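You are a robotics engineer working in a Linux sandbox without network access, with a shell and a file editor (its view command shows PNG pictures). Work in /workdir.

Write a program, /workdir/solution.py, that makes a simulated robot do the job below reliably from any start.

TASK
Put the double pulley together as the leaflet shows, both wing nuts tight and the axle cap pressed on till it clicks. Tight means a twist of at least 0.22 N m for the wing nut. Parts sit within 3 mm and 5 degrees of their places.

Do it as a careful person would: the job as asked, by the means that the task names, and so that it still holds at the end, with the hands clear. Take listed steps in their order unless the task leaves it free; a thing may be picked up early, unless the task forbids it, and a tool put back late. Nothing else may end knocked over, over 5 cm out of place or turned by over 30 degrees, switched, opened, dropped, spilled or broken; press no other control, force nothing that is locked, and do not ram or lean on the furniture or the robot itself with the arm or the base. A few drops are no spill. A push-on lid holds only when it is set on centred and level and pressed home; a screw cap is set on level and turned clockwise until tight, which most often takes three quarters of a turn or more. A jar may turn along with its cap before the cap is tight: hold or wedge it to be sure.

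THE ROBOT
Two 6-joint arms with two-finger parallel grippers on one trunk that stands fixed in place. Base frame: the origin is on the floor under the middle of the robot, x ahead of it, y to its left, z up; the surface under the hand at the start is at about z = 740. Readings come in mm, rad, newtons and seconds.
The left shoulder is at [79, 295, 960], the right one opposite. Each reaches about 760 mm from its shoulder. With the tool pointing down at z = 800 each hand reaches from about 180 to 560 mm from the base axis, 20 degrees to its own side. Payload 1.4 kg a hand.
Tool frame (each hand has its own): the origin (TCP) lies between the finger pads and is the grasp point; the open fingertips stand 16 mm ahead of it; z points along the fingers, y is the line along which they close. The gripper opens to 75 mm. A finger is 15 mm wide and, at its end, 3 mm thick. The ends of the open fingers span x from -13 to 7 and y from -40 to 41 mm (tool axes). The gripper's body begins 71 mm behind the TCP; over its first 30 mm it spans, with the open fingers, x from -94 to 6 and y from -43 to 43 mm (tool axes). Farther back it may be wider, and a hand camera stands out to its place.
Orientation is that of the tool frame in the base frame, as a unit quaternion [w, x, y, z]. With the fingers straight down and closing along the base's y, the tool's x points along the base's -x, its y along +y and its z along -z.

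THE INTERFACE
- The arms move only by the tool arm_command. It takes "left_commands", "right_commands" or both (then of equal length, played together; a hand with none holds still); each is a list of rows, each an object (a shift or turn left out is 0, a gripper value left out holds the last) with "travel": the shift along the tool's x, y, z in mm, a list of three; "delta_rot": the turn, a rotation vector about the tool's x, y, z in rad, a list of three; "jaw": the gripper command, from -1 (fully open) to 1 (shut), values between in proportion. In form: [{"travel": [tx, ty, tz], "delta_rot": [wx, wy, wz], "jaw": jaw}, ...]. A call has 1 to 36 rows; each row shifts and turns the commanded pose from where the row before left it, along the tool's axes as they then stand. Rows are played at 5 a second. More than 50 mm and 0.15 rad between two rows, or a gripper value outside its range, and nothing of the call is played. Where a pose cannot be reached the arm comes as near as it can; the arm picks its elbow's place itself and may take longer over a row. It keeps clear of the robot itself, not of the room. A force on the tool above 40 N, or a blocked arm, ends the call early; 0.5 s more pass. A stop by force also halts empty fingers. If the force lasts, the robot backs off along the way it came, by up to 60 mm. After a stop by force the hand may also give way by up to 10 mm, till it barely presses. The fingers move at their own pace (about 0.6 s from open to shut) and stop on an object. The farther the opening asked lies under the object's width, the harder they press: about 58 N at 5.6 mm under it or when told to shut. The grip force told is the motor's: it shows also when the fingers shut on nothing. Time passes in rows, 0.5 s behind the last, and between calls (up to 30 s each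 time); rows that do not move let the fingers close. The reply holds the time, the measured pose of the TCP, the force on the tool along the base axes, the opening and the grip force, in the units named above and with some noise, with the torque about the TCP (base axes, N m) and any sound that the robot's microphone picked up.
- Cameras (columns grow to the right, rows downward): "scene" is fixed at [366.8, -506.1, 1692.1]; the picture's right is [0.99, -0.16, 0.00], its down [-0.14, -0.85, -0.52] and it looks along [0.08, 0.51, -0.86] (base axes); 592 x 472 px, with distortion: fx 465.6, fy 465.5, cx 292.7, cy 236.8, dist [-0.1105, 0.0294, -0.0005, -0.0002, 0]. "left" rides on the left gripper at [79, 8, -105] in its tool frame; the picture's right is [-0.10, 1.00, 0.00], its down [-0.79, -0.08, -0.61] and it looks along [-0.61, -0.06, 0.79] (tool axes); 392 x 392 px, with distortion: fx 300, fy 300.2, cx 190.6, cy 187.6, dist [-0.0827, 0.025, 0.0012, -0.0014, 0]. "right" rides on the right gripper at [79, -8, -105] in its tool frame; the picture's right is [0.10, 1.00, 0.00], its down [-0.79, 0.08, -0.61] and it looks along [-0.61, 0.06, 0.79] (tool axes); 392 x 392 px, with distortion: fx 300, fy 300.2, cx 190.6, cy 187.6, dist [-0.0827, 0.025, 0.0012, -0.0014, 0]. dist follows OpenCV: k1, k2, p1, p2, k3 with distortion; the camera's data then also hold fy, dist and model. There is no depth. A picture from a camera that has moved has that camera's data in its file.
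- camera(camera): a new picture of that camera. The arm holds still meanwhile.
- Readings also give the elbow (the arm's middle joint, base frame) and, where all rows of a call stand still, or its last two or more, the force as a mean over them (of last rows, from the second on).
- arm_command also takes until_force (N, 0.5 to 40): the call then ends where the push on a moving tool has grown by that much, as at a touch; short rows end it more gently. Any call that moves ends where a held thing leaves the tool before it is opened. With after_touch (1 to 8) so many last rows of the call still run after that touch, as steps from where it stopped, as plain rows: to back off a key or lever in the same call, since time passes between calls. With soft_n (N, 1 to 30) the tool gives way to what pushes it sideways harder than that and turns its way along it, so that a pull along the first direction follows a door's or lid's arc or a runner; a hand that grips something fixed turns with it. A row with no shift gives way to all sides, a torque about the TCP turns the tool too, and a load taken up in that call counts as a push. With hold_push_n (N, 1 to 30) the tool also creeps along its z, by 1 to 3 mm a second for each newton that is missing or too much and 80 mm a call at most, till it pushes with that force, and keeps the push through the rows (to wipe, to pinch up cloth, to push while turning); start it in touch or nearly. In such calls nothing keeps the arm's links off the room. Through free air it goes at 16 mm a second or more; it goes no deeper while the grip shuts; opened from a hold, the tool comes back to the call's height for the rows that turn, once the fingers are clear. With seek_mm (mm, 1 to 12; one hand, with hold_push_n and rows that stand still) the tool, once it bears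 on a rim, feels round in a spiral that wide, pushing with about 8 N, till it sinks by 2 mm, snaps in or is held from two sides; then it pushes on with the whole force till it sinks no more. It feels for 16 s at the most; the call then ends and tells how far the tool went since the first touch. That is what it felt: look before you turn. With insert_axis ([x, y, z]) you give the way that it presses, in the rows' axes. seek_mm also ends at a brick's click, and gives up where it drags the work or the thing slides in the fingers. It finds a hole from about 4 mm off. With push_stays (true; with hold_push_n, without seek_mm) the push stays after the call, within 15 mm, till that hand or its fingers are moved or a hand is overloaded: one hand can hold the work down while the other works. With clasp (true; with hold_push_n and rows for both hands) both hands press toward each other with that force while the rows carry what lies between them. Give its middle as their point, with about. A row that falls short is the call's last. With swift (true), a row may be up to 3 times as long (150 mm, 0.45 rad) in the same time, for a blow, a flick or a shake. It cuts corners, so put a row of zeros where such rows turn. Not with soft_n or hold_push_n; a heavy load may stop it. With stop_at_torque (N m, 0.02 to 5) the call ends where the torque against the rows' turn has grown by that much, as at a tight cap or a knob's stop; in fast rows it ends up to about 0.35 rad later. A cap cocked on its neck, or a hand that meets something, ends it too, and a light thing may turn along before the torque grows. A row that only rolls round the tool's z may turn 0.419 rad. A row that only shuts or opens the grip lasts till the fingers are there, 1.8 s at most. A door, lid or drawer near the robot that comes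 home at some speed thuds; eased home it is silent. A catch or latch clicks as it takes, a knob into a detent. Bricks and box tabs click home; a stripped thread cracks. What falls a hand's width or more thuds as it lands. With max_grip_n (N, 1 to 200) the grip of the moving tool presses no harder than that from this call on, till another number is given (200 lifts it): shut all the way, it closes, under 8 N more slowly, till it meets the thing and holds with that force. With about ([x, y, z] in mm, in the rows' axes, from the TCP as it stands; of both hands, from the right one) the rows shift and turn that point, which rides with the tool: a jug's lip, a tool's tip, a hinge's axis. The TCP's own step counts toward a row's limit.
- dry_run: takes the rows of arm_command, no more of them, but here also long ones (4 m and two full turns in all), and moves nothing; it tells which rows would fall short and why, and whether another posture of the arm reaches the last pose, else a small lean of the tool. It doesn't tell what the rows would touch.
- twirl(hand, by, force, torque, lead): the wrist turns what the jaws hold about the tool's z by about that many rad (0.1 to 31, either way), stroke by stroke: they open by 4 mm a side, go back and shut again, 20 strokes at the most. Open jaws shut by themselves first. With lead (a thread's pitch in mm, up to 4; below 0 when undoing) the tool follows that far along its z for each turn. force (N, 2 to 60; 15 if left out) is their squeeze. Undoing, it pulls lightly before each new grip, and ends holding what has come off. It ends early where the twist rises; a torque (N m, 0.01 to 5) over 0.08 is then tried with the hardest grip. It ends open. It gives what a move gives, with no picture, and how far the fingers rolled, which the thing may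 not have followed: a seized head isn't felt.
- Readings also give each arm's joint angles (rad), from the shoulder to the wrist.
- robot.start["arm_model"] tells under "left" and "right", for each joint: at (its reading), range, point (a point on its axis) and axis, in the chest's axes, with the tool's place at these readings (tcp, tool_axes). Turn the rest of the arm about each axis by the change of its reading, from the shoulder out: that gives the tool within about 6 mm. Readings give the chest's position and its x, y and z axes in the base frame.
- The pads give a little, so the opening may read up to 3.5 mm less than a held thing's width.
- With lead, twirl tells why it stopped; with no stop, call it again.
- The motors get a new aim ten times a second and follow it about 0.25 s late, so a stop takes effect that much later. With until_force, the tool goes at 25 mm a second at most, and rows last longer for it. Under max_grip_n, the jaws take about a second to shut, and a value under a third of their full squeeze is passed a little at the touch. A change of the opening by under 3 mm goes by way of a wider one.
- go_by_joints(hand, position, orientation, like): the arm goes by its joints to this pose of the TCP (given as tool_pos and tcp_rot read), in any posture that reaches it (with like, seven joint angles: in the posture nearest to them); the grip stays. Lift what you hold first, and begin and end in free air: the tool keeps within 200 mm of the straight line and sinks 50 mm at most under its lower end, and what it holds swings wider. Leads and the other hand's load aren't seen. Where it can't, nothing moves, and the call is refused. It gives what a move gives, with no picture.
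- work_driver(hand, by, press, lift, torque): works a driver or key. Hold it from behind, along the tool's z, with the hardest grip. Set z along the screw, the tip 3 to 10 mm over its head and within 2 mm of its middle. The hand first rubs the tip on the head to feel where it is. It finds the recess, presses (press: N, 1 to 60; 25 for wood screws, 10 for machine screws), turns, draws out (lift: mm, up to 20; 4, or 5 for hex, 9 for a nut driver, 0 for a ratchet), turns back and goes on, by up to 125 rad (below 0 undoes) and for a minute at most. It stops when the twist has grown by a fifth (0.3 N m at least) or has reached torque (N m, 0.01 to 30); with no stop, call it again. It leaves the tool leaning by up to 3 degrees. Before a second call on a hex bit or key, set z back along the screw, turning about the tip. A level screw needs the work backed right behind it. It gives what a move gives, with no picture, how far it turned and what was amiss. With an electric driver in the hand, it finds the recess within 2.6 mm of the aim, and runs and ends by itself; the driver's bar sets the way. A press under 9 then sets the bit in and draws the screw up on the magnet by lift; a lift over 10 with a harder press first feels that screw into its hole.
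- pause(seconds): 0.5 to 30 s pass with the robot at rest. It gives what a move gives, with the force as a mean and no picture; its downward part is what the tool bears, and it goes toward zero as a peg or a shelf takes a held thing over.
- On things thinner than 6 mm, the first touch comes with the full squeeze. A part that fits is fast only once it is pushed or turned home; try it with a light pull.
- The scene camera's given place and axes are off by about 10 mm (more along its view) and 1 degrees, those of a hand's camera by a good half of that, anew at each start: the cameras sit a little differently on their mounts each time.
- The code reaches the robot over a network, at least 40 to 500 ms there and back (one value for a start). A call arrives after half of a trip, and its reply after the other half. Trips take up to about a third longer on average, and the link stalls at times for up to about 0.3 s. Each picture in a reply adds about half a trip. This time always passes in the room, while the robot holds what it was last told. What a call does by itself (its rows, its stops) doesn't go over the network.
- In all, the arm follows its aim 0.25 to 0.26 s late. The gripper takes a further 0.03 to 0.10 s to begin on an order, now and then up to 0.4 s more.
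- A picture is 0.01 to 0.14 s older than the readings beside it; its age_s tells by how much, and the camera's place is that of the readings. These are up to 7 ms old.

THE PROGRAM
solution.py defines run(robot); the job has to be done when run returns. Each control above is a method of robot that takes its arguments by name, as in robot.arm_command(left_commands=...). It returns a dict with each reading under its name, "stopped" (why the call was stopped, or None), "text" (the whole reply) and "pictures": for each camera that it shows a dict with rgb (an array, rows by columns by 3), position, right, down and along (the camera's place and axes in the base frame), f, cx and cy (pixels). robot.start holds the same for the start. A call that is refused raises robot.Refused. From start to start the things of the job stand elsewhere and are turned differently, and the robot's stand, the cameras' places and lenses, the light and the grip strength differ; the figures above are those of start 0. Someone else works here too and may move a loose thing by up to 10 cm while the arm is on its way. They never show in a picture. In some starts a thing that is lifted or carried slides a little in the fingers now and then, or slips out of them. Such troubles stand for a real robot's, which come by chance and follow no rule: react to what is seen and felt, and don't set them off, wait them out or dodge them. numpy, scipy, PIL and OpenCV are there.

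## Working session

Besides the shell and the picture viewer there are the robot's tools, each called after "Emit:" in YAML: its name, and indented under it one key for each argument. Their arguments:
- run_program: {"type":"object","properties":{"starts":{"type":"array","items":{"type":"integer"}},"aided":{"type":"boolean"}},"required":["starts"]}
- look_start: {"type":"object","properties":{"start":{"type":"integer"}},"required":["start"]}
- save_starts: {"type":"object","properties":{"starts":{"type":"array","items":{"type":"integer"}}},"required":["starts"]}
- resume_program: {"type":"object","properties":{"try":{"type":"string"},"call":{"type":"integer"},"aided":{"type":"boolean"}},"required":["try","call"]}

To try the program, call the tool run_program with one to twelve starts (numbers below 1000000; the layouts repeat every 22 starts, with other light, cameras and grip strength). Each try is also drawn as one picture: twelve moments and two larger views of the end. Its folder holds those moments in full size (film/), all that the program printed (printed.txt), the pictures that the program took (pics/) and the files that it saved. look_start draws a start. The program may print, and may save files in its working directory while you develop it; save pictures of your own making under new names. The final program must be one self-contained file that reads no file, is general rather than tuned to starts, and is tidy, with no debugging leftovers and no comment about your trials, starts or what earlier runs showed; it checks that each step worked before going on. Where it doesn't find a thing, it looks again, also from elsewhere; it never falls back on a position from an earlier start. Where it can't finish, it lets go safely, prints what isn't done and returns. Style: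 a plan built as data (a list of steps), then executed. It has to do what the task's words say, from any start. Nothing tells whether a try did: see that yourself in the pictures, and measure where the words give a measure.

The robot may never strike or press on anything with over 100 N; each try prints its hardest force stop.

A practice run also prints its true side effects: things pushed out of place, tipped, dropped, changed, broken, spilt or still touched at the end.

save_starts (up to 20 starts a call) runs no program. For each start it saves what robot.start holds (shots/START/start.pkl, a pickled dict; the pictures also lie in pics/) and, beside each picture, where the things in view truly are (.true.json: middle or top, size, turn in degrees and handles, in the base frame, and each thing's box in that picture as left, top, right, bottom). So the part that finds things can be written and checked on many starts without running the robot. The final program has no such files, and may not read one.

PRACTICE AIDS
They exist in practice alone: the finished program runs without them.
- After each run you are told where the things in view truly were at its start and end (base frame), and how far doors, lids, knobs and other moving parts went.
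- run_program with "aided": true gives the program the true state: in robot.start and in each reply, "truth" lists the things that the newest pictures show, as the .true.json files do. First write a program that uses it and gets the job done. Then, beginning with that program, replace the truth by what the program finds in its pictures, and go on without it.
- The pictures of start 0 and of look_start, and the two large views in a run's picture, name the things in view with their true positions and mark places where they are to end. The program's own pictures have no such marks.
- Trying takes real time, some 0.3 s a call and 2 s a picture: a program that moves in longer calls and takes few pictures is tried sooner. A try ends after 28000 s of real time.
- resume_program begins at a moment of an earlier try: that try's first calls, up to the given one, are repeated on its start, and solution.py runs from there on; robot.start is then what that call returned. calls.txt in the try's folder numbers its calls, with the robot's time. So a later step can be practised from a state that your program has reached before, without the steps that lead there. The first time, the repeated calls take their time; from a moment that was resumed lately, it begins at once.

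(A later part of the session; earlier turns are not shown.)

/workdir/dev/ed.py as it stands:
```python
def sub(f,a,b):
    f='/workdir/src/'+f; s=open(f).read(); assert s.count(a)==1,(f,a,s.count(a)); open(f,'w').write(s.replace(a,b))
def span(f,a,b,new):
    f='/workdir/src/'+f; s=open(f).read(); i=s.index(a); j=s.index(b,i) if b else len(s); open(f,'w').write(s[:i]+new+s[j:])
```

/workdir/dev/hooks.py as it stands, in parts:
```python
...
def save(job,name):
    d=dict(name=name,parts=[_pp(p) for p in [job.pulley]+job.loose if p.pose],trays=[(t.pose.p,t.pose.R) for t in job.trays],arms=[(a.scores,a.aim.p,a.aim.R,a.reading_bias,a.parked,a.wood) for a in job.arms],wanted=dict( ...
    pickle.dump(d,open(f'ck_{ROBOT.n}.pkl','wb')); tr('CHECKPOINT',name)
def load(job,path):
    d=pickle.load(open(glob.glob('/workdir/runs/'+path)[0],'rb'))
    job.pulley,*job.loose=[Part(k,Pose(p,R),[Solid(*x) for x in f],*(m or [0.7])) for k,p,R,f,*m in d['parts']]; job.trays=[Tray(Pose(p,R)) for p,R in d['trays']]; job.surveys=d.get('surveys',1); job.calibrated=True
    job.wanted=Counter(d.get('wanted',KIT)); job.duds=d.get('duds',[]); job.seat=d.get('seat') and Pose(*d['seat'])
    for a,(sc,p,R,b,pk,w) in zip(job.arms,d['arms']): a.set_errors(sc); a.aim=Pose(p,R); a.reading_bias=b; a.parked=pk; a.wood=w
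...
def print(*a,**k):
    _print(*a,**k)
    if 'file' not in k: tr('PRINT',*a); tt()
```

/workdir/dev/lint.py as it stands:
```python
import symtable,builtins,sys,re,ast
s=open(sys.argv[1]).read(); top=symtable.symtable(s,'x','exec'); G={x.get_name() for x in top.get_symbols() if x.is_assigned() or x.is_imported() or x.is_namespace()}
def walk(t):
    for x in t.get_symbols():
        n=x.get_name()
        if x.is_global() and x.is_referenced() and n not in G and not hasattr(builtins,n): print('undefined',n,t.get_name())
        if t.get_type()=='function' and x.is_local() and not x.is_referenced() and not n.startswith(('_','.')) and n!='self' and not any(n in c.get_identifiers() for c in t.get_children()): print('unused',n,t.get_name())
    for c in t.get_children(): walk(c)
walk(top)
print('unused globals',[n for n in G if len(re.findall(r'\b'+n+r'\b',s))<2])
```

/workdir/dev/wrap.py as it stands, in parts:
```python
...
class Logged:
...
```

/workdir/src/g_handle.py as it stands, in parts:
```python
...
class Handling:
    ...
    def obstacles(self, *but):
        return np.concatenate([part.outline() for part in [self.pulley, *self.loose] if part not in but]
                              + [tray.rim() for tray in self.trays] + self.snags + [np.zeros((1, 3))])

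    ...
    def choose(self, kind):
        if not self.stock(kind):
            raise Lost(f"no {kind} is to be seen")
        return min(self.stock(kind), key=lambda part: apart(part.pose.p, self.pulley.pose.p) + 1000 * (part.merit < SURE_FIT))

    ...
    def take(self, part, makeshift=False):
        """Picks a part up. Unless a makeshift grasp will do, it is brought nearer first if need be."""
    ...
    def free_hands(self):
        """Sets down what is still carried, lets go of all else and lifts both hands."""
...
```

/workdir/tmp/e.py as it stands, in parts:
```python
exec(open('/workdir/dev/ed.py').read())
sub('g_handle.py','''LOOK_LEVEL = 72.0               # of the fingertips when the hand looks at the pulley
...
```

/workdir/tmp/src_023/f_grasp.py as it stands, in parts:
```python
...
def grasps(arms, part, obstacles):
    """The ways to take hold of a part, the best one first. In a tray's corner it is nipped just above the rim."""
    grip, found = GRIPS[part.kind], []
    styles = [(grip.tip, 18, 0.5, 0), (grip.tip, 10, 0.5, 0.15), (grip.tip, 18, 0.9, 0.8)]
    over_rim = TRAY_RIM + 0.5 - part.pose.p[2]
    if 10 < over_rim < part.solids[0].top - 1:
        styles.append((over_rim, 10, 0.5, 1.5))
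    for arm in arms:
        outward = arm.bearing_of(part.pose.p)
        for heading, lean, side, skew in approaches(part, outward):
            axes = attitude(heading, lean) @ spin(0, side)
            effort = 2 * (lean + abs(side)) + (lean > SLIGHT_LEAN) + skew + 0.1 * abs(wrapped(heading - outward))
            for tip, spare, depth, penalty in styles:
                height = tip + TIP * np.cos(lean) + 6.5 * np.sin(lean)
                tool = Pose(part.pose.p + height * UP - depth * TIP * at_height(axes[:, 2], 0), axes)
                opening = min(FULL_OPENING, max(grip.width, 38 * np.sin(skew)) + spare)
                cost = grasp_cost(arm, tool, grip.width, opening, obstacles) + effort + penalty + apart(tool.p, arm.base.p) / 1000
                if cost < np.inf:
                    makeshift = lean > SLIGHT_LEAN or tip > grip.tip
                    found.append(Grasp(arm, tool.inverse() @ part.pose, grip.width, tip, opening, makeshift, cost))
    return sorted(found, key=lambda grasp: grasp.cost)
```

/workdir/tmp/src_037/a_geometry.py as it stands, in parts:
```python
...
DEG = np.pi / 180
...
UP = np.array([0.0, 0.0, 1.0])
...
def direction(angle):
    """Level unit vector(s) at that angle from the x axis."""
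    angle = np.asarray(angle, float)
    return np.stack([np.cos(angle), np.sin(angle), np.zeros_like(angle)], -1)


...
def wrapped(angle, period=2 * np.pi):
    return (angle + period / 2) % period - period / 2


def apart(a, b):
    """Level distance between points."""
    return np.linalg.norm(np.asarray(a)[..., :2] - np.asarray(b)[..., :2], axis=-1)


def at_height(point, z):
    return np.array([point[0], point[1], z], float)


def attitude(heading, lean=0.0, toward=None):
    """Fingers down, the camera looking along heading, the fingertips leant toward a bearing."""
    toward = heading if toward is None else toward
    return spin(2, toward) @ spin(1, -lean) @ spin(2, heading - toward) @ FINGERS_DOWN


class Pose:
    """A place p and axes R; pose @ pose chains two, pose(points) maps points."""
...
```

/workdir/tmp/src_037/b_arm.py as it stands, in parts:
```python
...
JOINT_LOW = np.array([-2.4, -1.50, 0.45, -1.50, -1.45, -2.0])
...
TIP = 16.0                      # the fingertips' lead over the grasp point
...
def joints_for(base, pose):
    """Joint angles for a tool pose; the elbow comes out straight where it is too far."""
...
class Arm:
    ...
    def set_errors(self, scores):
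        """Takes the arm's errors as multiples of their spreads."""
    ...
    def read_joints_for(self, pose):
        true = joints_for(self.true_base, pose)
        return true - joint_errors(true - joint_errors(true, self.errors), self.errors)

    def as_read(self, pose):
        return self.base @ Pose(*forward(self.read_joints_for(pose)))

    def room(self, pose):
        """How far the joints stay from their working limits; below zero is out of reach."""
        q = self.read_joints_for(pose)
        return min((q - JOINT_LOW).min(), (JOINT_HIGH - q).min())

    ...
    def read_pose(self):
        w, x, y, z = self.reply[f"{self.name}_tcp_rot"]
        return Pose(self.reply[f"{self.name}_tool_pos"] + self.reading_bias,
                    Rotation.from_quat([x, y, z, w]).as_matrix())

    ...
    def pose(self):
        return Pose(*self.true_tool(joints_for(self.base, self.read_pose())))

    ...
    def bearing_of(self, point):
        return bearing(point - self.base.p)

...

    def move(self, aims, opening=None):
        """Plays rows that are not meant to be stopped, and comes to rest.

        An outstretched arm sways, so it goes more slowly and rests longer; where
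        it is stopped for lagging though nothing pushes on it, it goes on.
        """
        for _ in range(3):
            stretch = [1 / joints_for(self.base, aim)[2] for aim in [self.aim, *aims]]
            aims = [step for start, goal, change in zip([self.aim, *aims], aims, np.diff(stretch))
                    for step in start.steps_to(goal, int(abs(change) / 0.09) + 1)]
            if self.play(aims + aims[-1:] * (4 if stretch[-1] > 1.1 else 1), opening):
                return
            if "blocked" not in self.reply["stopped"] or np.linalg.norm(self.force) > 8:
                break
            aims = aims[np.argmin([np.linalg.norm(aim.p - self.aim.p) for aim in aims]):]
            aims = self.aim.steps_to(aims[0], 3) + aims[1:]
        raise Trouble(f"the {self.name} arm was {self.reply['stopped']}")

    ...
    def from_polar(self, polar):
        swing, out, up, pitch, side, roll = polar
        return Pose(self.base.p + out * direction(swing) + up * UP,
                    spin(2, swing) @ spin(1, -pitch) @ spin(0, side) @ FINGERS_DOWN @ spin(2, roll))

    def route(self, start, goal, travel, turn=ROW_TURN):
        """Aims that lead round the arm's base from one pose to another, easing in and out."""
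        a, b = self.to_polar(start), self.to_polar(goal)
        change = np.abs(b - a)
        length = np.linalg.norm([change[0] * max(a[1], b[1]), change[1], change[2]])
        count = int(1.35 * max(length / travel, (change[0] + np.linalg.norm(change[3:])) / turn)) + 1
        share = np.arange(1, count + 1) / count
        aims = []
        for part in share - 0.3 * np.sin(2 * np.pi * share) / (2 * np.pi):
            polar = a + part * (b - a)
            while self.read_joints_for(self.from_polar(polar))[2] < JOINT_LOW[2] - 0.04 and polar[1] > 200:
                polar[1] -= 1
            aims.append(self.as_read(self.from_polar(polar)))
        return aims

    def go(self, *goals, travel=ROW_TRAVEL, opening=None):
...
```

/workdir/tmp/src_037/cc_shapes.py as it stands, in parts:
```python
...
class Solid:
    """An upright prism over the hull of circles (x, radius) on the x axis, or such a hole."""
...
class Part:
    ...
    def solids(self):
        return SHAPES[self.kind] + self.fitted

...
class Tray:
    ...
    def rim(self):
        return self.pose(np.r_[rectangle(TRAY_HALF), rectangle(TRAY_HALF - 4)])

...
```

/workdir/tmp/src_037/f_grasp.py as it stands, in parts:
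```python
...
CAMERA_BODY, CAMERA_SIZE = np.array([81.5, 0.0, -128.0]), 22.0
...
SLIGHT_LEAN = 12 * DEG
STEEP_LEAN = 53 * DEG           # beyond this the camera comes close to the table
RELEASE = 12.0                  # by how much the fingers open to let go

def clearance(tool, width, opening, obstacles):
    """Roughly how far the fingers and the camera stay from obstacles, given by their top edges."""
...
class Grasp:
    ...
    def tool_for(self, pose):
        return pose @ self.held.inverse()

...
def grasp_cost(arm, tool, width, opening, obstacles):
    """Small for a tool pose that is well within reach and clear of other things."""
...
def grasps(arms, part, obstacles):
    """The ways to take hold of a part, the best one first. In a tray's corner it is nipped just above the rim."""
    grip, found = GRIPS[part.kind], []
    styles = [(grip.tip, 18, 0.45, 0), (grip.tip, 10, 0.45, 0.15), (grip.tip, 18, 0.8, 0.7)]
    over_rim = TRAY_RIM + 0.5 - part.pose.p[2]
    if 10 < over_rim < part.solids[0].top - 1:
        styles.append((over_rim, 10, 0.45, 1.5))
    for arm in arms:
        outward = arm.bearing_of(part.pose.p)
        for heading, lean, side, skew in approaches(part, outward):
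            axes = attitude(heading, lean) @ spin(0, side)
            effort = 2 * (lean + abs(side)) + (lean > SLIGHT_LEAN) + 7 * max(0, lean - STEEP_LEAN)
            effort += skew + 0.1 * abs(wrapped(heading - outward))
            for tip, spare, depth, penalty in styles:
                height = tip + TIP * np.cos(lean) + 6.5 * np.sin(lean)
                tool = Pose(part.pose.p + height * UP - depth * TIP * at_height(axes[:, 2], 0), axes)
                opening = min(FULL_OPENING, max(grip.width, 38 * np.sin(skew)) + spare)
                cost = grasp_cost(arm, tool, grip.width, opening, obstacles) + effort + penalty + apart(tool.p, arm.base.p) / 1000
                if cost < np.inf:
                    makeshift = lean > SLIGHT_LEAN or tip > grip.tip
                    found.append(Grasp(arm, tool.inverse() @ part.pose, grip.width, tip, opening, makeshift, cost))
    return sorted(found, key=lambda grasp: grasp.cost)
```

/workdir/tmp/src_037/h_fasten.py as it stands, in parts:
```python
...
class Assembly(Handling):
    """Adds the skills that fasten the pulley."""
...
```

View /workdir/tmp/m.png

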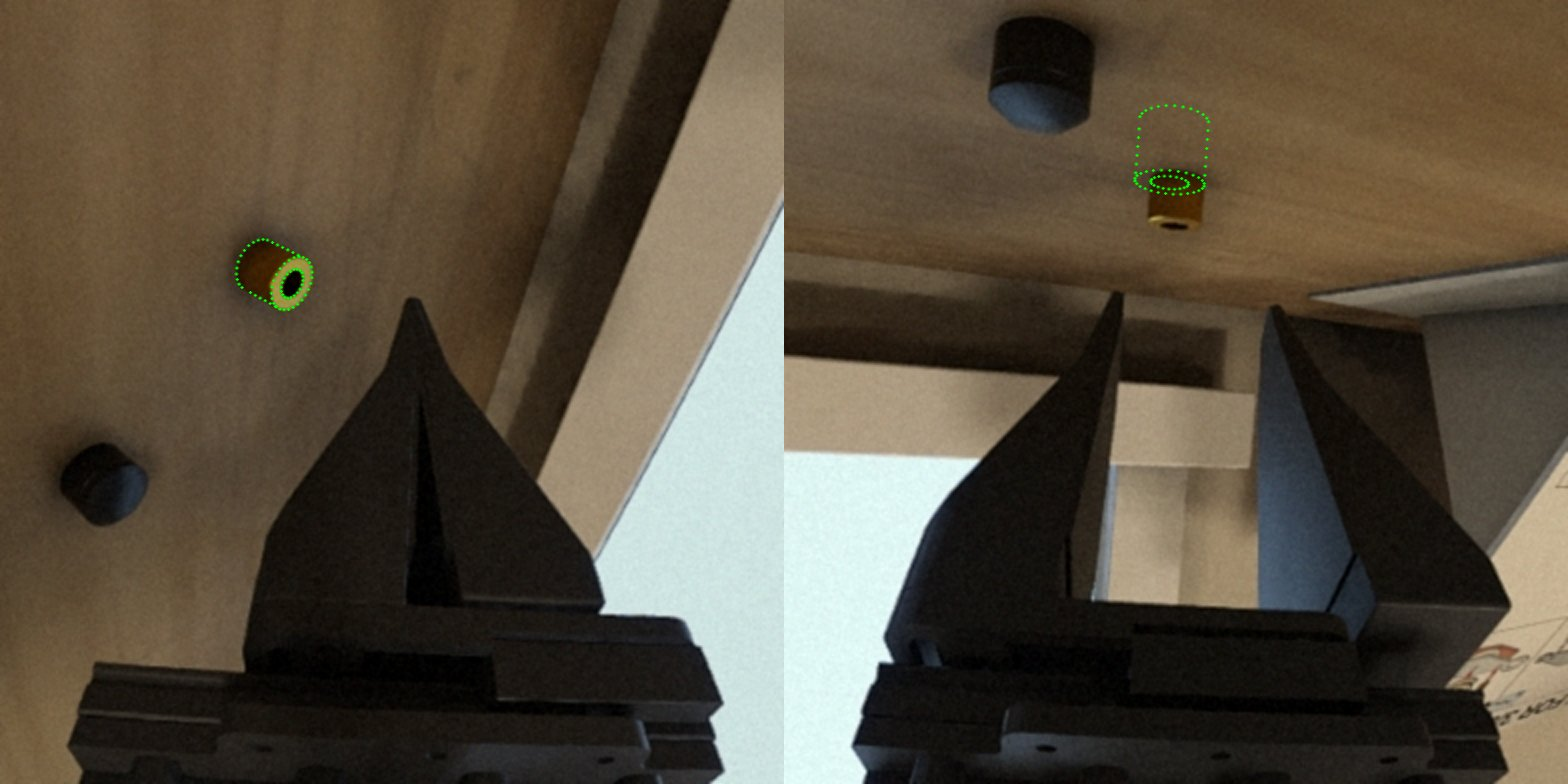

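```bash
cd /workdir; mkdir -p tmp/src_rake; cp src/*.py tmp/src_rake/; cp tmp/src_037/*.py src/; cat > dev/far3.py <<'EOF'
import glob,pickle,sys
exec(''.join(open(f).read() for f in sorted(glob.glob('/workdir/src/*.py'))))
np.set_printoptions(precision=2,suppress=True,linewidth=200)
d=pickle.load(open('runs/037_start94/ck_385.pkl','rb'))
st=pickle.load(open(glob.glob('shots/*/start.pkl')[0],'rb'))
class R: start=st
job=Assembly(R)
job.pulley,*job.loose=[Part(k,Pose(p,Rm),[Solid(*x) for x in f],*(m or [0.7])) for k,p,Rm,f,*m in d['parts']]; job.trays=[Tray(Pose(p,Rm)) for p,Rm in d['trays']]
for a,(sc,p,Rm,b,pk,w) in zip(job.arms,d['arms']): a.set_errors(sc)
for p in job.loose: print(p.kind,p.pose.p)
part=job.choose('spacer'); arm=job.arms[1]; obs=job.obstacles(part); out=arm.bearing_of(part.pose.p)
for tip in (0,8):
  for roll in (0,15,25,-15,-25):
    best=[]
    for lean in np.arange(44,66,2)*DEG:
      for h in np.arange(-40,41,5)*DEG:
        axes=attitude(out+h+roll*DEG,lean,out+h)
        for depth in (0.8,1.0):
            height=tip+TIP*np.cos(lean)+6.5*np.sin(lean)
            tool=Pose(part.pose.p+height*UP-depth*TIP*at_height(axes[:,2],0),axes)
            if arm.room(tool)>0:
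                c=tool(CAMERA_BODY); best.append((clearance(tool,16,26,obs),np.degrees(lean),np.degrees(h),depth,arm.room(tool),*c))
    best.sort(reverse=True); print(tip,roll,np.array(best[:2]))
EOF
python dev/far3.py
```

```text
cheek plate [558.54 383.89 758.  ]
wing nut [442.73 -60.14 740.  ]
wheel [ 587.27 -204.95  744.  ]
spacer [ 749.8  -209.55  740.  ]
wing nut [360.86 213.19 740.  ]
cap [ 218.37 -578.7   740.  ]
cap [597.18 368.34 744.  ]
cap [ 691.81 -254.41  740.  ]
0 0 [[  14.45   64.     15.      1.      0.38  597.19 -272.67  735.72]
 [  13.34   64.     10.      1.      0.43  592.27 -259.13  735.72]]
0 15 [[  15.61   64.      5.      1.      0.48  594.29 -265.54  738.21]
 [  13.77   62.      5.      1.      0.43  594.13 -265.58  743.83]]
0 25 [[  14.41   54.      0.      1.      0.09  595.72 -264.49  770.14]
 [  13.07   56.      0.      1.      0.21  594.96 -264.59  764.68]]
0 -15 [[  12.75   62.     20.      1.      0.15  594.47 -266.53  743.83]
 [  12.24   60.     20.      1.      0.04  594.5  -266.51  749.45]]
0 -25 [[   7.     64.    -15.      0.8     0.44  596.76 -154.57  742.58]
 [   6.95   64.    -15.      1.      0.47  593.91 -154.2   742.58]]
8 0 [[  11.69   56.     15.      1.      0.02  597.37 -272.59  766.35]
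 [  11.16   64.     15.      1.      0.39  597.19 -272.67  743.72]]
8 15 [[  16.69   54.      5.      1.      0.07  595.43 -265.29  774.21]
 [  14.67   56.      5.      1.      0.21  594.81 -265.43  768.65]]
8 25 [[  18.49   54.      0.      1.      0.1   595.72 -264.49  778.14]
 [  16.55   54.      0.      0.8     0.02  598.29 -264.15  778.14]]
8 -15 [[  12.71   64.     20.      1.      0.25  594.62 -266.45  746.21]
 [  12.12   60.     20.      1.      0.06  594.5  -266.51  757.45]]
8 -25 [[  11.37   54.    -15.      0.8     0.02  598.35 -154.78  778.14]
 [  11.29   54.    -15.      1.      0.09  595.78 -154.44  778.14]]
```

```bash
cd /workdir; python - <<'EOF'
exec(open('dev/ed.py').read())
sub('f_grasp.py',"""        styles.append((over_rim, 10, 0.45, 1.5))
""","""        styles.append((over_rim, 10, 0.45, 1.5))
    elif grip.tip == 0:
        styles.append((part.solids[0].top - 5, 10, 0.8, 1.0))
""")
EOF
sed -i "s/'rake',//" dev/hooks.py
cat > dev/x14.py <<'EOF'
def resume(robot,path):
    global ROBOT
    ROBOT=robot=Logged(robot); job=Assembly(robot); load(job,path)
    for a in job.arms: a.aim=a.read_pose(); a.adrift=True
    return job
def run(robot):
    job=resume(robot,'037_start94/ck_385.pkl'); job.arms[0].parked=True
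    try:
        job.take(job.choose('spacer'))
        job.free_hands()
    except Trouble as t: print(t)
EOF
dev/mk.sh dev/x14.py; cat src/cc_shapes.py | head -90; cat >> dev/far3.py <<'EOF'
for g in grasps(job.arms,part,obs)[:8]:
    t=g.tool_for(part.pose); print(g.tip,g.opening,round(g.cost,2),np.degrees(np.arccos(-g.held.R[2,2])).round(),np.degrees(t.heading-out).round(),t(CAMERA_BODY),clearance(t,16,g.opening,obs))
print(job.trays[0].pose.p,job.trays[1].pose.p, [ (t.rim().min(0),t.rim().max(0)) for t in job.trays])
EOF
python dev/far3.py | tail -9
```

```text
# --------------------------------------------------------------------------- the parts' shapes

TABLE, TRAY_FLOOR, TRAY_RIM, RAILS = 740.0, 744.0, 754.0, 758.0
TRAY_HALF = np.array([120.0, 130.0])
BORE, POST, POST_SPACING = 4.15, 4.0, 50.0        # radii of the holes and the posts
POST_TOP = {-1: 52.0, 0: 48.0, 1: 52.0}
GOOD_FIT, SURE_FIT = 0.33, 0.45                   # strengths of outlines that may be there, and that surely are
KIT = {"spacer": 4, "wheel": 2, "eye plate": 1, "cheek plate": 1, "wing nut": 2, "cap": 1}


class Solid:
    """An upright prism over the hull of circles (x, radius) on the x axis, or such a hole."""

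    def __init__(self, circles, bottom, top, hole=False):
        self.circles, self.bottom, self.top, self.hole = np.array(circles, float), bottom, top, hole
        x, radius = self.circles.T
        ways = direction(np.linspace(0, 2 * np.pi, 361))
        outermost = np.argmax(ways[:, :1] * x + radius, 1)
        rim = ways * radius[outermost, None] + np.outer(x[outermost], [1, 0, 0])
        along = np.r_[0, np.cumsum(np.linalg.norm(np.diff(rim, axis=0), axis=1))]
        stops = np.linspace(0, along[-1], int(4 * np.sqrt(along[-1])), endpoint=False)
        self.points = np.array([np.interp(stops, along, column) for column in rim.T]).T
        self.normals = direction(np.interp(stops, along, np.linspace(0, 2 * np.pi, 361)))

    def moved(self, x, z, reverse=False):
        return Solid(self.circles * [-1 if reverse else 1, 1] + [x, 0], self.bottom + z, self.top + z, self.hole)

    def edges(self, eye):
        """Points and level normals of the outline that is seen from the eye."""
        if self.hole:
            return self.points + (self.top + 0.01) * UP, self.normals
        facing = np.sum(self.normals * (eye - self.points), 1) > 0
        points = [self.points + self.top * UP, self.points[facing] + self.bottom * UP]
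        normals = [self.normals, self.normals[facing]]
        heights = np.arange(self.bottom + 2, self.top - 1, 2.0)
        for index in np.flatnonzero(facing != np.roll(facing, 1)):
            points.append(self.points[index] + np.outer(heights, UP))
            normals.append(np.tile(self.normals[index], (len(heights), 1)))
        return np.concatenate(points), np.concatenate(normals)

    def hides(self, points, eye):
        hidden = np.zeros(len(points), bool)
        for z in [] if self.hole else np.linspace(self.bottom, self.top, 2 + int(self.top - self.bottom) // 4):
            crossing = points + (eye - points) * (z - points[:, 2:]) / (eye[2] - points[:, 2:])
            outside = crossing @ self.normals.T - np.sum(self.points * self.normals, 1)
            hidden |= (z >= points[:, 2]) & (outside.max(1) < -0.3)
        return hidden


def disc(radius, bottom, top, x=0.0, hole=False):
    return Solid([(x, radius)], bottom, top, hole)


PLATE = Solid([(-POST_SPACING, 14), (0, 29.5), (POST_SPACING, 14)], 0, 4)
PLATE_HOLES = [disc(BORE, 0, 4, post * POST_SPACING, hole=True) for post in (-1, 0, 1)]
SHAPES = {
    "frame": [PLATE] + [disc(POST, 4, top - 0.6, post * POST_SPACING) for post, top in POST_TOP.items()],
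    "cheek plate": [PLATE, *PLATE_HOLES],
    "eye plate": [PLATE, *PLATE_HOLES, disc(14, 0, 4, 74), disc(7.3, 0, 4, 74, hole=True),
                  disc(21, 0, 4, -82), disc(13, 0, 4, -82, hole=True)],
    "spacer": [disc(7.6, 0, 13.8), disc(BORE, 0, 13.8, hole=True)],
    "wheel": [disc(25.9, 0, 12.6), disc(BORE, 0, 12.6, hole=True)],
    "wing nut": [disc(7.9, 0, 11), disc(4, 0, 11, hole=True),
                 Solid([(-17, 1.7), (-10, 1.7)], 10, 19), Solid([(10, 1.7), (17, 1.7)], 10, 19)],
    "cap": [disc(8.8, 0, 11.6)],
}


@dataclass(eq=False)
class Part:
    kind: str
    pose: Pose = None           # of the middle of its underside
    fitted: list = field(default_factory=list)      # solids of the parts that were put on it
    merit: float = 0.0          # how surely it was recognised

    @property
    def solids(self):
        return SHAPES[self.kind] + self.fitted

    def outline(self):
        return self.pose(np.concatenate([solid.points + solid.top * UP for solid in self.solids]))

    def covers(self, place, margin=0.0):
        hull = cv2.convexHull(self.outline()[:, :2].astype(np.float32))
        return cv2.pointPolygonTest(hull, (float(place[0]), float(place[1])), True) > -margin


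@dataclass
8 -25 [[  11.37   54.    -15.      0.8     0.02  598.35 -154.78  778.14]
 [  11.29   54.    -15.      1.      0.09  595.78 -154.44  778.14]]
0 34 5.18 56.0 10.0 [ 594.99 -258.27  758.35] 6.09455767558747
8.8 26 5.44 56.0 10.0 [ 594.99 -258.27  767.15] 7.957854892674074
8.8 26 21.4 56.0 -10.0 [ 587.66 -202.38  767.15] -11.329304776138649
8.8 26 21.42 56.0 0.0 [ 588.88 -230.65  767.15] -11.424973897459475
0 34 41.49 56.0 -10.0 [ 587.66 -202.38  758.35] -19.613614076278942
0 34 42.73 56.0 0.0 [ 588.88 -230.65  758.35] -20.086292006128755
[ 500.12 -215.78  754.  ] [509.46 381.   754.  ] [(array([ 364.97, -341.38,  754.  ]), array([635.27, -90.18, 754.  ])), (array([374.77, 255.9 , 754.  ]), array([644.15, 506.1 , 754.  ]))]
```

```bash
cd /workdir; python - <<'EOF'
exec(open('dev/ed.py').read())
sub('f_grasp.py',"""            effort = 2 * (lean + abs(side)) + (lean > SLIGHT_LEAN) + 7 * max(0, lean - STEEP_LEAN)
            effort += skew + 0.1 * abs(wrapped(heading - outward))
""","""            effort = 2 * (lean + abs(side)) + (lean > SLIGHT_LEAN) + skew + 0.1 * abs(wrapped(heading - outward))
""")
sub('f_grasp.py',"""                cost = grasp_cost(arm, tool, grip.width, opening, obstacles) + effort + penalty + apart(tool.p, arm.base.p) / 1000
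""","""                cost = grasp_cost(arm, tool, grip.width, opening, obstacles) + effort + penalty + apart(tool.p, arm.base.p) / 1000
                cost += 0.05 * max(0, CAMERA_LOW - tool(CAMERA_BODY)[2])
""")
sub('f_grasp.py',"""STEEP_LEAN = 53 * DEG           # beyond this the camera comes close to the table
""","""CAMERA_LOW = 766.0              # below this height the camera comes close to the table
""")
EOF
python dev/far3.py | tail -8; dev/mk.sh dev/x14.py
```

```text
 [  11.29   54.    -15.      1.      0.09  595.78 -154.44  778.14]]
8.8 26 5.07 56.0 10.0 [ 594.99 -258.27  767.15] 7.957854892674074
0 34 5.2 56.0 10.0 [ 594.99 -258.27  758.35] 6.09455767558747
8.8 26 21.04 56.0 -10.0 [ 587.66 -202.38  767.15] -11.329304776138649
8.8 26 21.06 56.0 0.0 [ 588.88 -230.65  767.15] -11.424973897459475
0 34 41.51 56.0 -10.0 [ 587.66 -202.38  758.35] -19.613614076278942
0 34 42.75 56.0 0.0 [ 588.88 -230.65  758.35] -20.086292006128755
[ 500.12 -215.78  754.  ] [509.46 381.   754.  ] [(array([ 364.97, -341.38,  754.  ]), array([635.27, -90.18, 754.  ])), (array([374.77, 255.9 , 754.  ]), array([644.15, 506.1 , 754.  ]))]
```

Emit:
resume_program:
  try: "037_start94"
  call: 385

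```text
start 94: the program ran to its end; ended at 629 s after 9 calls; force stops 1, the hardest at 40 N; side effects: none; picture: runs/039_start94/film.png
truly, at the start (base frame, mm): pulley frame middle [529.0, 136.0, 766.0], turned -19.0 degrees; pulley wheel middle [586.0, -205.0, 750.0], turned 91.0 degrees; cheek plate middle [558.0, 383.0, 760.0], turned -92.0 degrees; eye plate middle [453.0, 388.0, 760.0], turned -92.0 degrees; brass spacer middle [649.0, 27.0, 747.0], turned -43.0 degrees; brass spacer middle [640.0, 73.0, 747.0], turned 71.0 degrees; pulley wheel middle [410.0, 33.0, 746.0], turned 35.0 degrees; brass spacer middle [482.0, -407.0, 747.0], turned -122.0 degrees; brass spacer middle [684.0, -167.0, 747.0], turned 0.0 degrees; wing nut middle [359.0, 212.0, 750.0], turned -170.0 degrees; wing nut middle [441.0, -60.0, 750.0], turned -175.0 degrees; axle cap middle [696.0, -256.0, 747.0], turned 81.0 degrees; plate tray middle [508.0, 381.0, 749.0], turned -92.0 degrees; wheel tray middle [498.0, -215.0, 747.0], turned -87.0 degrees
truly, at the end (base frame, mm): pulley frame middle [302.0, -5.0, 766.0], turned 89.0 degrees; cheek plate middle [558.0, 383.0, 760.0], turned -92.0 degrees; eye plate middle [302.0, 2.0, 760.0], turned -91.0 degrees; brass spacer middle [301.0, -56.0, 769.0], turned -113.0 degrees; brass spacer middle [750.0, -209.0, 747.0], turned -14.0 degrees; wing nut middle [359.0, 212.0, 750.0], turned -170.0 degrees; wing nut middle [441.0, -60.0, 750.0], turned -175.0 degrees; axle cap middle [696.0, -256.0, 747.0], turned 81.0 degrees; wheel tray middle [498.0, -215.0, 747.0], turned -87.0 degrees; plate tray middle [508.0, 381.0, 749.0], turned -92.0 degrees; double pulley leaflet middle [813.0, 144.0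, 873.0], turned -96.0 degrees
the right arm was stopped in row 2 (right hand): the force on the tool passed its limit at 40 N (the readings are from after the stop); the commanded pose is now the measured one
```

```bash
cd /workdir/runs/039_start94; cat trace.txt; ls ov pics film
```

```text
[0 0s] pick_up spacer right held [13.25  0.   21.73] lean 56 cost 5.07
[1 608s]       r rise 4 [300.11 -54.76 849.57] h-4.9 lag [ 1.54  1.94 -0.39] F [-0.2  0.2 -0.7] Mz 0.0 w 26.8  
[4 618s]       r fly 42 [ 740.32 -210.92  801.1 ] h17.4 lag [0.65 1.76 5.96] F [-0.5 -0.7  0.9] Mz -0.01 w 26.8  
[5 618s]    fit spacer [ 751.76 -214.28  740.  ] 0.0 d [ 1.96 -4.73  0.  ] 0.0 s=0.44 
[5 618s]    fit spacer [ 756.76 -212.08  740.  ] 0.0 d [-0.41 -0.02  0.  ] 0.0 s=0.51 WIDE
[6 622s]       r steer 18 [ 741.58 -215.49  769.56] h17.3 lag [-2.89  1.69 -3.46] F [ 1.3  0.1 -0.6] Mz 0.0 w 26.8  
[7 625s]       r steer 10 [ 744.03 -215.83  767.42] h17.6 lag [-3.74  1.27 -6.23] F [ 0.4  0.7 -0.4] Mz 0.0 w 26.8  
[8 628s]       r steer 11 [ 763.91 -214.32  833.11] h17.6 lag [17.42  2.24 60.48] F [-10.3  -1.   11.4] Mz -0.13 w 26.8  
[9 629s]       r steer 12 [ 761.16 -213.56  829.65] h17.6 lag [0. 0. 0.] F [ 1.3 -0.5  0.1] Mz 0.02 w 26.8 stopped in row 2 (right hand): the force on the tool passed its limit at 40 N (the readings are from after the 
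[9 629s] PRINT the right arm was stopped in row 2 (right hand): the force on the tool passed its limit at 40 N (the readings are from after the stop); the commanded pose is now the measured one
[9 629s] TRUTH []
film:
00_606s.png
01_606s.png
02_606s.png
03_606s.png
04_606s.png
05_606s.png
06_629s.png
07_629s.png
08_629s.png
09_629s.png
10_629s.png
11_629s.png

ov:
0005_spacer.jpg

pics:
431_right.json
431_right.png
436_right.json
436_right.png
```

```bash
cd /workdir/runs/039_start94; python - <<'EOF'
import pickle,numpy as np
f=open('log.pkl','rb')
while True:
    try: n,k,r=pickle.load(f)
    except EOFError: break
    print(n, r.get('right_tool_pos'), r.get('right_joint angles'), r.get('right_elbow'), [l for l in r.get('text','').split('\n') if 'reach' in l or 'short' in l])
EOF
python -c "
from PIL import Image
a=[Image.open('ov/0005_spacer.jpg'),Image.open('film/11_629s.png').convert('RGB')]
m=Image.new('RGB',(784+a[1].width,784)); m.paste(a[0],(0,0)); m.paste(a[1],(784,0)); m.save('/workdir/tmp/m.png')"
```

```text
start [301.2, -66.2, 812.9] [0.668, 0.646, 0.0, 1.684, 0.951, 1.553, 0.792] [200.0, -189.0, 1171.1] []
arm_command [302.7, -64.8, 853.3] [0.668, 0.585, 0.0, 1.607, 1.087, 1.553, 0.792] [189.9, -197.1, 1180.1] []
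go_by_joints [301.5, -66.5, 852.4] [0.667, 0.581, 0.0, 1.616, 1.086, 1.553, 0.792] [190.0, -198.1, 1180.9] []
arm_command [743.4, -210.2, 803.9] [0.087, 1.395, 0.0, 0.49, 0.367, 1.374, -0.075] [339.2, -275.0, 1006.1] []
arm_command [745.9, -210.0, 789.1] [0.087, 1.421, 0.0, 0.504, 0.312, 1.374, -0.075] [340.0, -275.0, 998.9] []
camera None None None []
arm_command [746.6, -214.4, 757.8] [0.082, 1.553, 0.0, 0.346, 0.36, 1.374, -0.08] [343.0, -276.9, 964.9] []
arm_command [749.2, -214.7, 755.5] [0.082, 1.562, 0.0, 0.346, 0.337, 1.372, -0.087] [343.1, -277.1, 962.8] []
arm_command [771.0, -213.3, 820.0] [0.08, 1.515, 0.0, 0.269, 0.337, 1.368, -0.086] [342.9, -277.1, 975.0] []
arm_command [767.6, -212.6, 816.7] [0.08, 1.506, 0.0, 0.284, 0.347, 1.368, -0.084] [343.0, -276.9, 977.1] []
```

View /workdir/tmp/m.png

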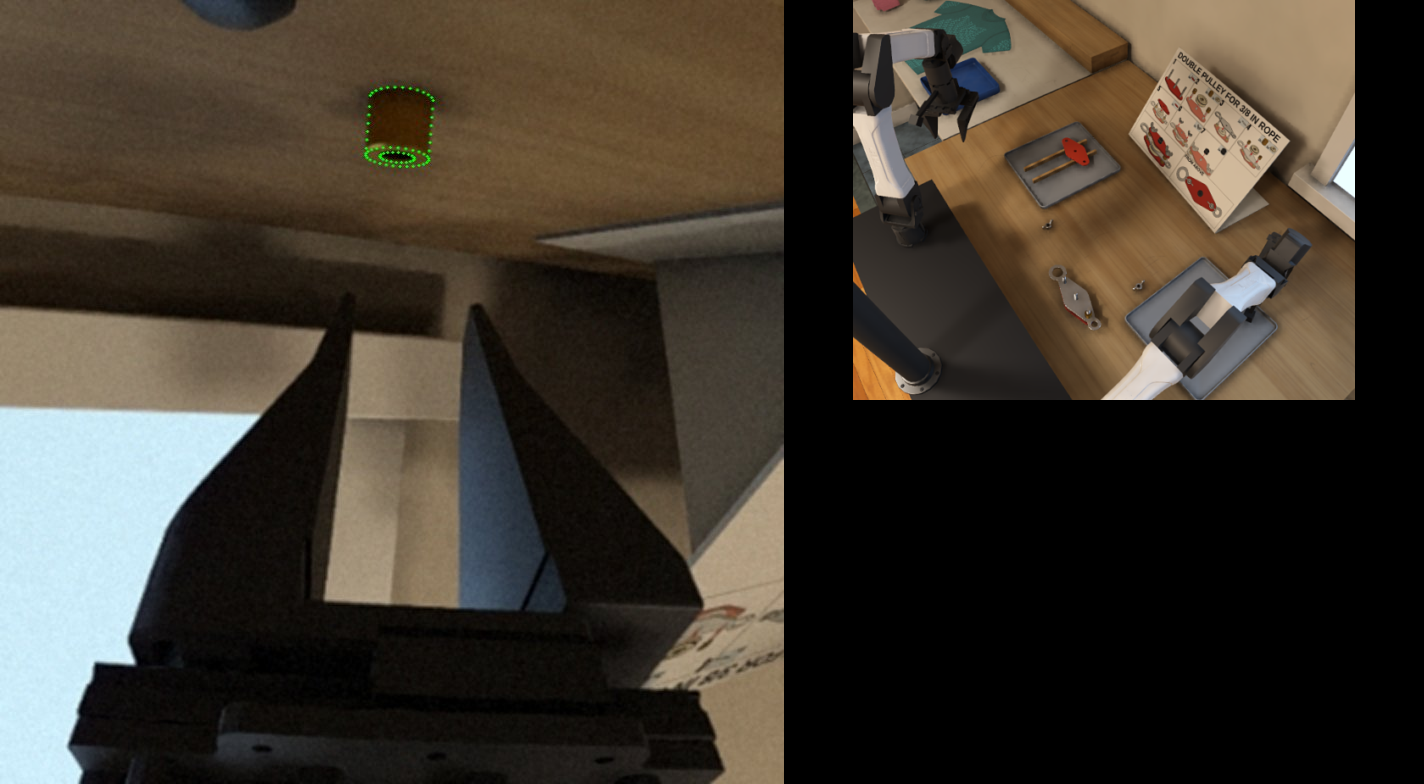

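```bash
cd /workdir/runs/039_start94; python - <<'EOF'
import pickle,numpy as np
f=open('log.pkl','rb'); L=[]
while True:
    try: L.append(pickle.load(f))
    except EOFError: break
for n,k,r in L[6:]:
    print(n,np.array([x['travel'] for x in k['right_commands']]).round(2).tolist()); print(r['text'][:900]); print()
EOF
cd /workdir; python - <<'EOF'
import pickle,glob
st=pickle.load(open(glob.glob('shots/*/start.pkl')[0],'rb'))
for j in st['arm_model']['right']['joints'] if 'joints' in st['arm_model']['right'] else [st['arm_model']['right']]: print(j)
EOF
```

```text
arm_command [[2.54, -1.11, 2.58], [2.54, -1.11, 2.59], [1.27, -0.55, 1.29], [1.27, -0.55, 1.29], [1.27, -0.55, 1.29], [1.27, -0.55, 1.29], [0.63, -0.28, 0.65], [0.63, -0.27, 0.65], [0.63, -0.27, 0.65], [0.63, -0.27, 0.65], [0.63, -0.27, 0.65], [0.63, -0.27, 0.65], [0.63, -0.27, 0.65], [0.63, -0.27, 0.65], [0.0, 0.0, 0.0], [0.0, 0.0, 0.0], [0.0, 0.0, 0.0], [0.0, 0.0, 0.0]]
time: 622.4
left_tool_pos: [246.2, 494.3, 918.8]
left_tcp_rot: [-0.001, -0.365, 0.931, 0.009]
left_force: [-0.7, 0.6, 0.2]
left_mean force: [-0.08, 0.05, -0.25]
left_moment: [0.0, 0.0, 0.02]
left_width: 74.6
left_gripper_force: 0.0
left_joint angles: [-0.789, 0.178, 0.0, 1.874, 1.084, 1.588, -0.042]
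left_elbow: [107.0, 347.0, 1220.1]
right_tool_pos: [746.6, -214.4, 757.8]
right_tcp_rot: [0.425, -0.115, 0.893, 0.089]
right_force: [1.3, 0.1, -0.6]
right_mean force: [1.14, 0.21, -0.31]
right_moment: [0.04, 0.04, 0.0]
right_width: 26.8
right_gripper_force: 0.1
right_joint angles: [0.082, 1.553, 0.0, 0.346, 0.36, 1.374, -0.08]
right_elbow: [343.0, -276.9, 964.9]
right joints allow a turn about the tool's z of: [0.175, -1.92]
chest position: [-0.0, 0.1, 960.1]
chest axes: [[1.0, 0.0, 0.0], [0.0, 1.0, 0.0], [0.0, 0.0, 1.0]]

arm_command [[-0.41, -0.14, 0.39], [-0.41, -0.14, 0.39], [-0.41, -0.14, 0.39], [-0.4, -0.14, 0.39], [-0.4, -0.14, 0.39], [-0.4, -0.14, 0.4], [0.0, 0.0, 0.0], [0.0, 0.0, 0.0], [0.0, 0.0, 0.0], [0.0, 0.0, 0.0]]
time: 625.0
left_tool_pos: [246.2, 494.3, 918.8]
left_tcp_rot: [-0.001, -0.365, 0.931, 0.009]
left_force: [0.2, 0.5, 0.1]
left_mean force: [0.03, 0.08, -0.17]
left_moment: [0.02, -0.01, 0.03]
left_width: 74.6
left_gripper_force: 0.0
left_joint angles: [-0.789, 0.178, 0.0, 1.874, 1.084, 1.588, -0.042]
left_elbow: [107.0, 347.0, 1220.1]
right_tool_pos: [749.2, -214.7, 755.5]
right_tcp_rot: [0.432, -0.119, 0.89, 0.088]
right_force: [0.4, 0.7, -0.4]
right_mean force: [1.26, 0.09, -0.5]
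right_moment: [-0.01, 0.02, 0.0]
right_width: 26.8
right_gripper_force: 0.1
right_joint angles: [0.082, 1.562, 0.0, 0.346, 0.337, 1.372, -0.087]
right_elbow: [343.1, -277.1, 962.8]
right joints allow a turn about the tool's z of: [2.094, -1.92]
chest position: [-0.0, 0.1, 960.1]
chest axes: [[1.0, 0.0, 0.0], [0.0, 1.0, 0.0], [0.0, 0.0, 1.0]]

arm_command [[0.19, 0.02, 0.27], [0.19, 0.02, 0.27], [0.19, 0.02, 0.27], [0.19, 0.02, 0.27], [0.19, 0.02, 0.27], [0.19, 0.02, 0.27], [0.19, 0.01, 0.27], [0.0, 0.0, 0.0], [0.0, 0.0, 0.0], [0.0, 0.0, 0.0], [0.0, 0.0, 0.0]]
time: 627.8
left_tool_pos: [246.2, 494.3, 918.8]
left_tcp_rot: [-0.001, -0.365, 0.931, 0.009]
left_force: [0.2, -0.3, -0.9]
left_mean force: [0.26, -0.01, 0.12]
left_moment: [-0.01, 0.05, -0.01]
left_width: 74.6
left_gripper_force: 0.1
left_joint angles: [-0.789, 0.178, 0.0, 1.874, 1.084, 1.588, -0.042]
left_elbow: [107.0, 347.0, 1220.1]
right_tool_pos: [771.0, -213.3, 820.0]
right_tcp_rot: [0.486, -0.121, 0.861, 0.087]
right_force: [-10.3, -1.0, 11.4]
right_mean force: [-4.37, -0.94, 5.1]
right_moment: [-0.16, 0.02, -0.13]
right_width: 26.8
right_gripper_force: 0.1
right_joint angles: [0.08, 1.515, 0.0, 0.269, 0.337, 1.368, -0.086]
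right_elbow: [342.9, -277.1, 975.0]
right joints allow a turn about the tool's z of: [0.0, -1.92]
chest position: [-0.4, 0.1, 960.1]
chest axes: [[1.0, 0.0, 0.0005], [0.0, 1.0, 0.0], [-0.0005, 0.0, 1.0]]

arm_command [[8.46, 0.15, 3.05], [8.41, 0.12, 3.17], [8.37, 0.09, 3.29], [8.32, 0.06, 3.41], [8.27, 0.03, 3.53], [8.21, -0.01, 3.66], [8.16, -0.04, 3.78], [8.1, -0.07, 3.89], [0.0, 0.0, 0.0], [0.0, 0.0, 0.0], [0.0, 0.0, 0.0], [0.0, 0.0, 0.0]]
time: 628.7
left_tool_pos: [246.1, 494.1, 918.8]
left_tcp_rot: [-0.002, -0.365, 0.931, 0.009]
left_force: [0.3, -0.5, 1.0]
left_moment: [0.01, 0.02, 0.03]
left_width: 74.6
left_gripper_force: 0.0
left_joint angles: [-0.789, 0.18, 0.0, 1.874, 1.084, 1.588, -0.04]
left_elbow: [107.0, 347.0, 1220.1]
right_tool_pos: [767.6, -212.6, 816.7]
right_tcp_rot: [0.478, -0.12, 0.865, 0.088]
right_force: [1.3, -0.5, 0.1]
right_moment: [-0.01, 0.0, 0.02]
right_width: 26.8
right_gripper_force: 0.1
right_joint angles: [0.08, 1.506, 0.0, 0.284, 0.347, 1.368, -0.084]
right_elbow: [343.0, -276.9, 977.1]
right joints allow a turn about the tool's z of: [0.0, -1.92]
chest position: [-0.0, 0.1, 960.1]
chest axes: [[1.0, 0.0, 0.0], [0.0, 1.0, 0.0], [0.0, 0.0, 1.0]]
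stops so far: 1, the hardest at 40 N
stopped in row 2 (right hand): the force on the tool passed its limit at 40 N (the readings are from after the 

{'at': [-0.71105, 0.08186, 0.0, 1.823, 1.2329, 1.58755, -0.71], 'range': [[-2.58309, 3.01942], [-1.53589, 2.05949], [0.0, 0.0], [0.03491, 3.05433], [-1.53589, 1.53589], [0.03491, 3.10669], [-2.05949, 2.05949]], 'point': [[60.0, -300.0, -40.9], [75.2, -313.0, 0.0], [75.2, -313.0, 0.0], [91.5, -327.1, 263.1], [281.8, -491.0, 239.5], [311.9, -517.0, 165.6], [281.7, -491.8, 130.2]], 'axis': [[0.0, 0.0, 1.0], [0.6527, 0.7577, 0.0], [0.0, 0.0, 0.0], [0.6527, 0.7577, 0.0], [0.6527, 0.7577, 0.0], [-0.7577, 0.6527, -0.0038], [-0.0081, -0.0152, -0.9999]], 'slides': [False, False, False, False, False, False, False], 'tcp': [236.7, -493.7, -0.4], 'tool_axes': [[-1.0, 0.0012, 0.008], [0.0011, 0.9999, -0.0152], [-0.0081, -0.0152, -0.9999]]}
```

```bash
cd /workdir; python - <<'EOF'
exec(open('dev/ed.py').read())
sub('b_arm.py',"""    def move(self, aims, opening=None):
""","""    def drawn_in(self, aim):
        \"\"\"The aim, brought nearer to the arm's base if the elbow would have to be all but straight.\"\"\"
        while joints_for(self.base, aim)[2] < JOINT_LOW[2] - 0.05 and apart(aim.p, self.base.p) > 200:
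            aim += -0.5 * direction(self.bearing_of(aim.p))
        return aim

    def move(self, aims, opening=None):
""")
sub('b_arm.py',"""        for _ in range(3):
            stretch =""","""        aims = [self.drawn_in(aim) for aim in aims]
        for _ in range(3):
            stretch =""")
sub('b_arm.py',"""        aims = []
        for part in share - 0.3 * np.sin(2 * np.pi * share) / (2 * np.pi):
            polar = a + part * (b - a)
            while self.read_joints_for(self.from_polar(polar))[2] < JOINT_LOW[2] - 0.04 and polar[1] > 200:
                polar[1] -= 1
            aims.append(self.as_read(self.from_polar(polar)))
        return aims
""","""        return [self.as_read(self.from_polar(a + part * (b - a))) for part in share - 0.3 * np.sin(2 * np.pi * share) / (2 * np.pi)]
""")
EOF
grep -n "def as_read" -A3 src/b_arm.py; dev/mk.sh dev/x14.py
```

```text
112:    def as_read(self, pose):
113-        return self.base @ Pose(*forward(self.read_joints_for(pose)))
114-
115-    def room(self, pose):
```

Emit:
resume_program:
  try: "037_start94"
  call: 385

```text
start 94: the program ran to its end; ended at 626 s after 9 calls; force stops 0; side effects: none; picture: runs/040_start94/film.png
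truly, at the start (base frame, mm): pulley frame middle [529.0, 136.0, 766.0], turned -19.0 degrees; pulley wheel middle [586.0, -205.0, 750.0], turned 91.0 degrees; cheek plate middle [558.0, 383.0, 760.0], turned -92.0 degrees; eye plate middle [453.0, 388.0, 760.0], turned -92.0 degrees; brass spacer middle [649.0, 27.0, 747.0], turned -43.0 degrees; brass spacer middle [640.0, 73.0, 747.0], turned 71.0 degrees; pulley wheel middle [410.0, 33.0, 746.0], turned 35.0 degrees; brass spacer middle [482.0, -407.0, 747.0], turned -122.0 degrees; brass spacer middle [684.0, -167.0, 747.0], turned 0.0 degrees; wing nut middle [359.0, 212.0, 750.0], turned -170.0 degrees; wing nut middle [441.0, -60.0, 750.0], turned -175.0 degrees; axle cap middle [696.0, -256.0, 747.0], turned 81.0 degrees; plate tray middle [508.0, 381.0, 749.0], turned -92.0 degrees; wheel tray middle [498.0, -215.0, 747.0], turned -87.0 degrees
truly, at the end (base frame, mm): pulley frame middle [302.0, -5.0, 766.0], turned 89.0 degrees; cheek plate middle [558.0, 383.0, 760.0], turned -92.0 degrees; eye plate middle [302.0, 2.0, 760.0], turned -91.0 degrees; brass spacer middle [301.0, -56.0, 769.0], turned -113.0 degrees; brass spacer middle [750.0, -209.0, 747.0], turned -14.0 degrees; wing nut middle [359.0, 212.0, 750.0], turned -170.0 degrees; wing nut middle [441.0, -60.0, 750.0], turned -175.0 degrees; axle cap middle [696.0, -256.0, 747.0], turned 81.0 degrees; wheel tray middle [498.0, -215.0, 747.0], turned -87.0 degrees; plate tray middle [508.0, 381.0, 749.0], turned -92.0 degrees; double pulley leaflet middle [813.0, 144.0, 873.0], turned -96.0 degrees
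the spacer is out of reach
```

```bash
cd /workdir/runs/040_start94; cat trace.txt
```

```text
[0 0s] pick_up spacer right held [13.25  0.   21.73] lean 56 cost 5.07
[1 607s]       r rise 4 [299.91 -55.07 849.37] h-4.9 lag [ 1.34  1.64 -0.59] F [0.6 0.4 0.1] Mz -0.01 w 26.8  
[4 619s]       r fly 46 [ 740.45 -211.34  797.38] h17.1 lag [0.75 1.36 2.26] F [-0.4  0.  -0.1] Mz 0.02 w 26.8  
[5 619s]    fit spacer [ 753.33 -213.85  740.  ] 0.0 d [ 3.53 -4.3   0.  ] 0.0 s=0.41 
[5 619s]    fit spacer [ 757.08 -212.53  740.  ] 0.0 d [-0.45 -0.4   0.  ] 0.0 s=0.47 WIDE
[6 622s]       r steer 10 [ 744.99 -215.62  779.29] h17.5 lag [1.94 1.71 2.28] F [ 2.  -0.5 -0.6] Mz -0.02 w 26.8  
[7 623s]       r steer 5 [ 741.57 -215.67  766.51] h17.8 lag [-0.42  2.05 -1.33] F [ 3.2  0.1 -1.7] Mz -0.01 w 26.8  
[8 625s]       r steer 5 [ 740.18 -216.91  759.31] h17.7 lag [-3.57  1.23 -7.06] F [ 0.3 -0.2 -0.2] Mz 0.01 w 26.8  
[9 626s]       r steer 5 [ 746.9  -216.19  770.78] h17.4 lag [-0.01  1.05  0.3 ] F [-0.5 -0.6  0. ] Mz 0.03 w 26.8  
[9 626s] PRINT the spacer is out of reach
[9 626s] TRUTH []
```

```bash
cd /workdir; cp tmp/src_037/f_grasp.py src/f_grasp.py; diff -r tmp/src_037 src; cat src/*.py > solution.py; python dev/lint.py solution.py; python -m py_compile solution.py; md5sum solution.py; wc solution.py; mkdir -p tmp/src_041; cp src/*.py tmp/src_041/; awk 'length>140' solution.py
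```

```text
diff -r tmp/src_037/b_arm.py src/b_arm.py
186a187,192
>     def drawn_in(self, aim):
>         """The aim, brought nearer to the arm's base if the elbow would have to be all but straight."""
>         while joints_for(self.base, aim)[2] < JOINT_LOW[2] - 0.05 and apart(aim.p, self.base.p) > 200:
>             aim += -0.5 * direction(self.bearing_of(aim.p))
>         return aim
> 
192a199
>         aims = [self.drawn_in(aim) for aim in aims]
222,228c229
<         aims = []
<         for part in share - 0.3 * np.sin(2 * np.pi * share) / (2 * np.pi):
<             polar = a + part * (b - a)
<             while self.read_joints_for(self.from_polar(polar))[2] < JOINT_LOW[2] - 0.04 and polar[1] > 200:
<                 polar[1] -= 1
<             aims.append(self.as_read(self.from_polar(polar)))
<         return aims
---
>         return [self.as_read(self.from_polar(a + part * (b - a))) for part in share - 0.3 * np.sin(2 * np.pi * share) / (2 * np.pi)]
unused turn steps_to
unused eye visible_edges
unused rows fit_outline
unused sharp bores_in
unused z place_of
unused smallest patches
unused largest patches
unused labels patches
unused sign genexpr
unused outline best_fit
unused place part_round
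unused z adjust
unused table calibrate
unused arms sightings
unused pose turned
unused robot __init__
unused but obstacles
unused shown refit
unused start start_nut
unused inward hold_ring
unused tips hold_ring
unused globals ['run']
0aafd89d99b380690be9654a0933fc84  solution.py
 1727  9820 82032 solution.py
```

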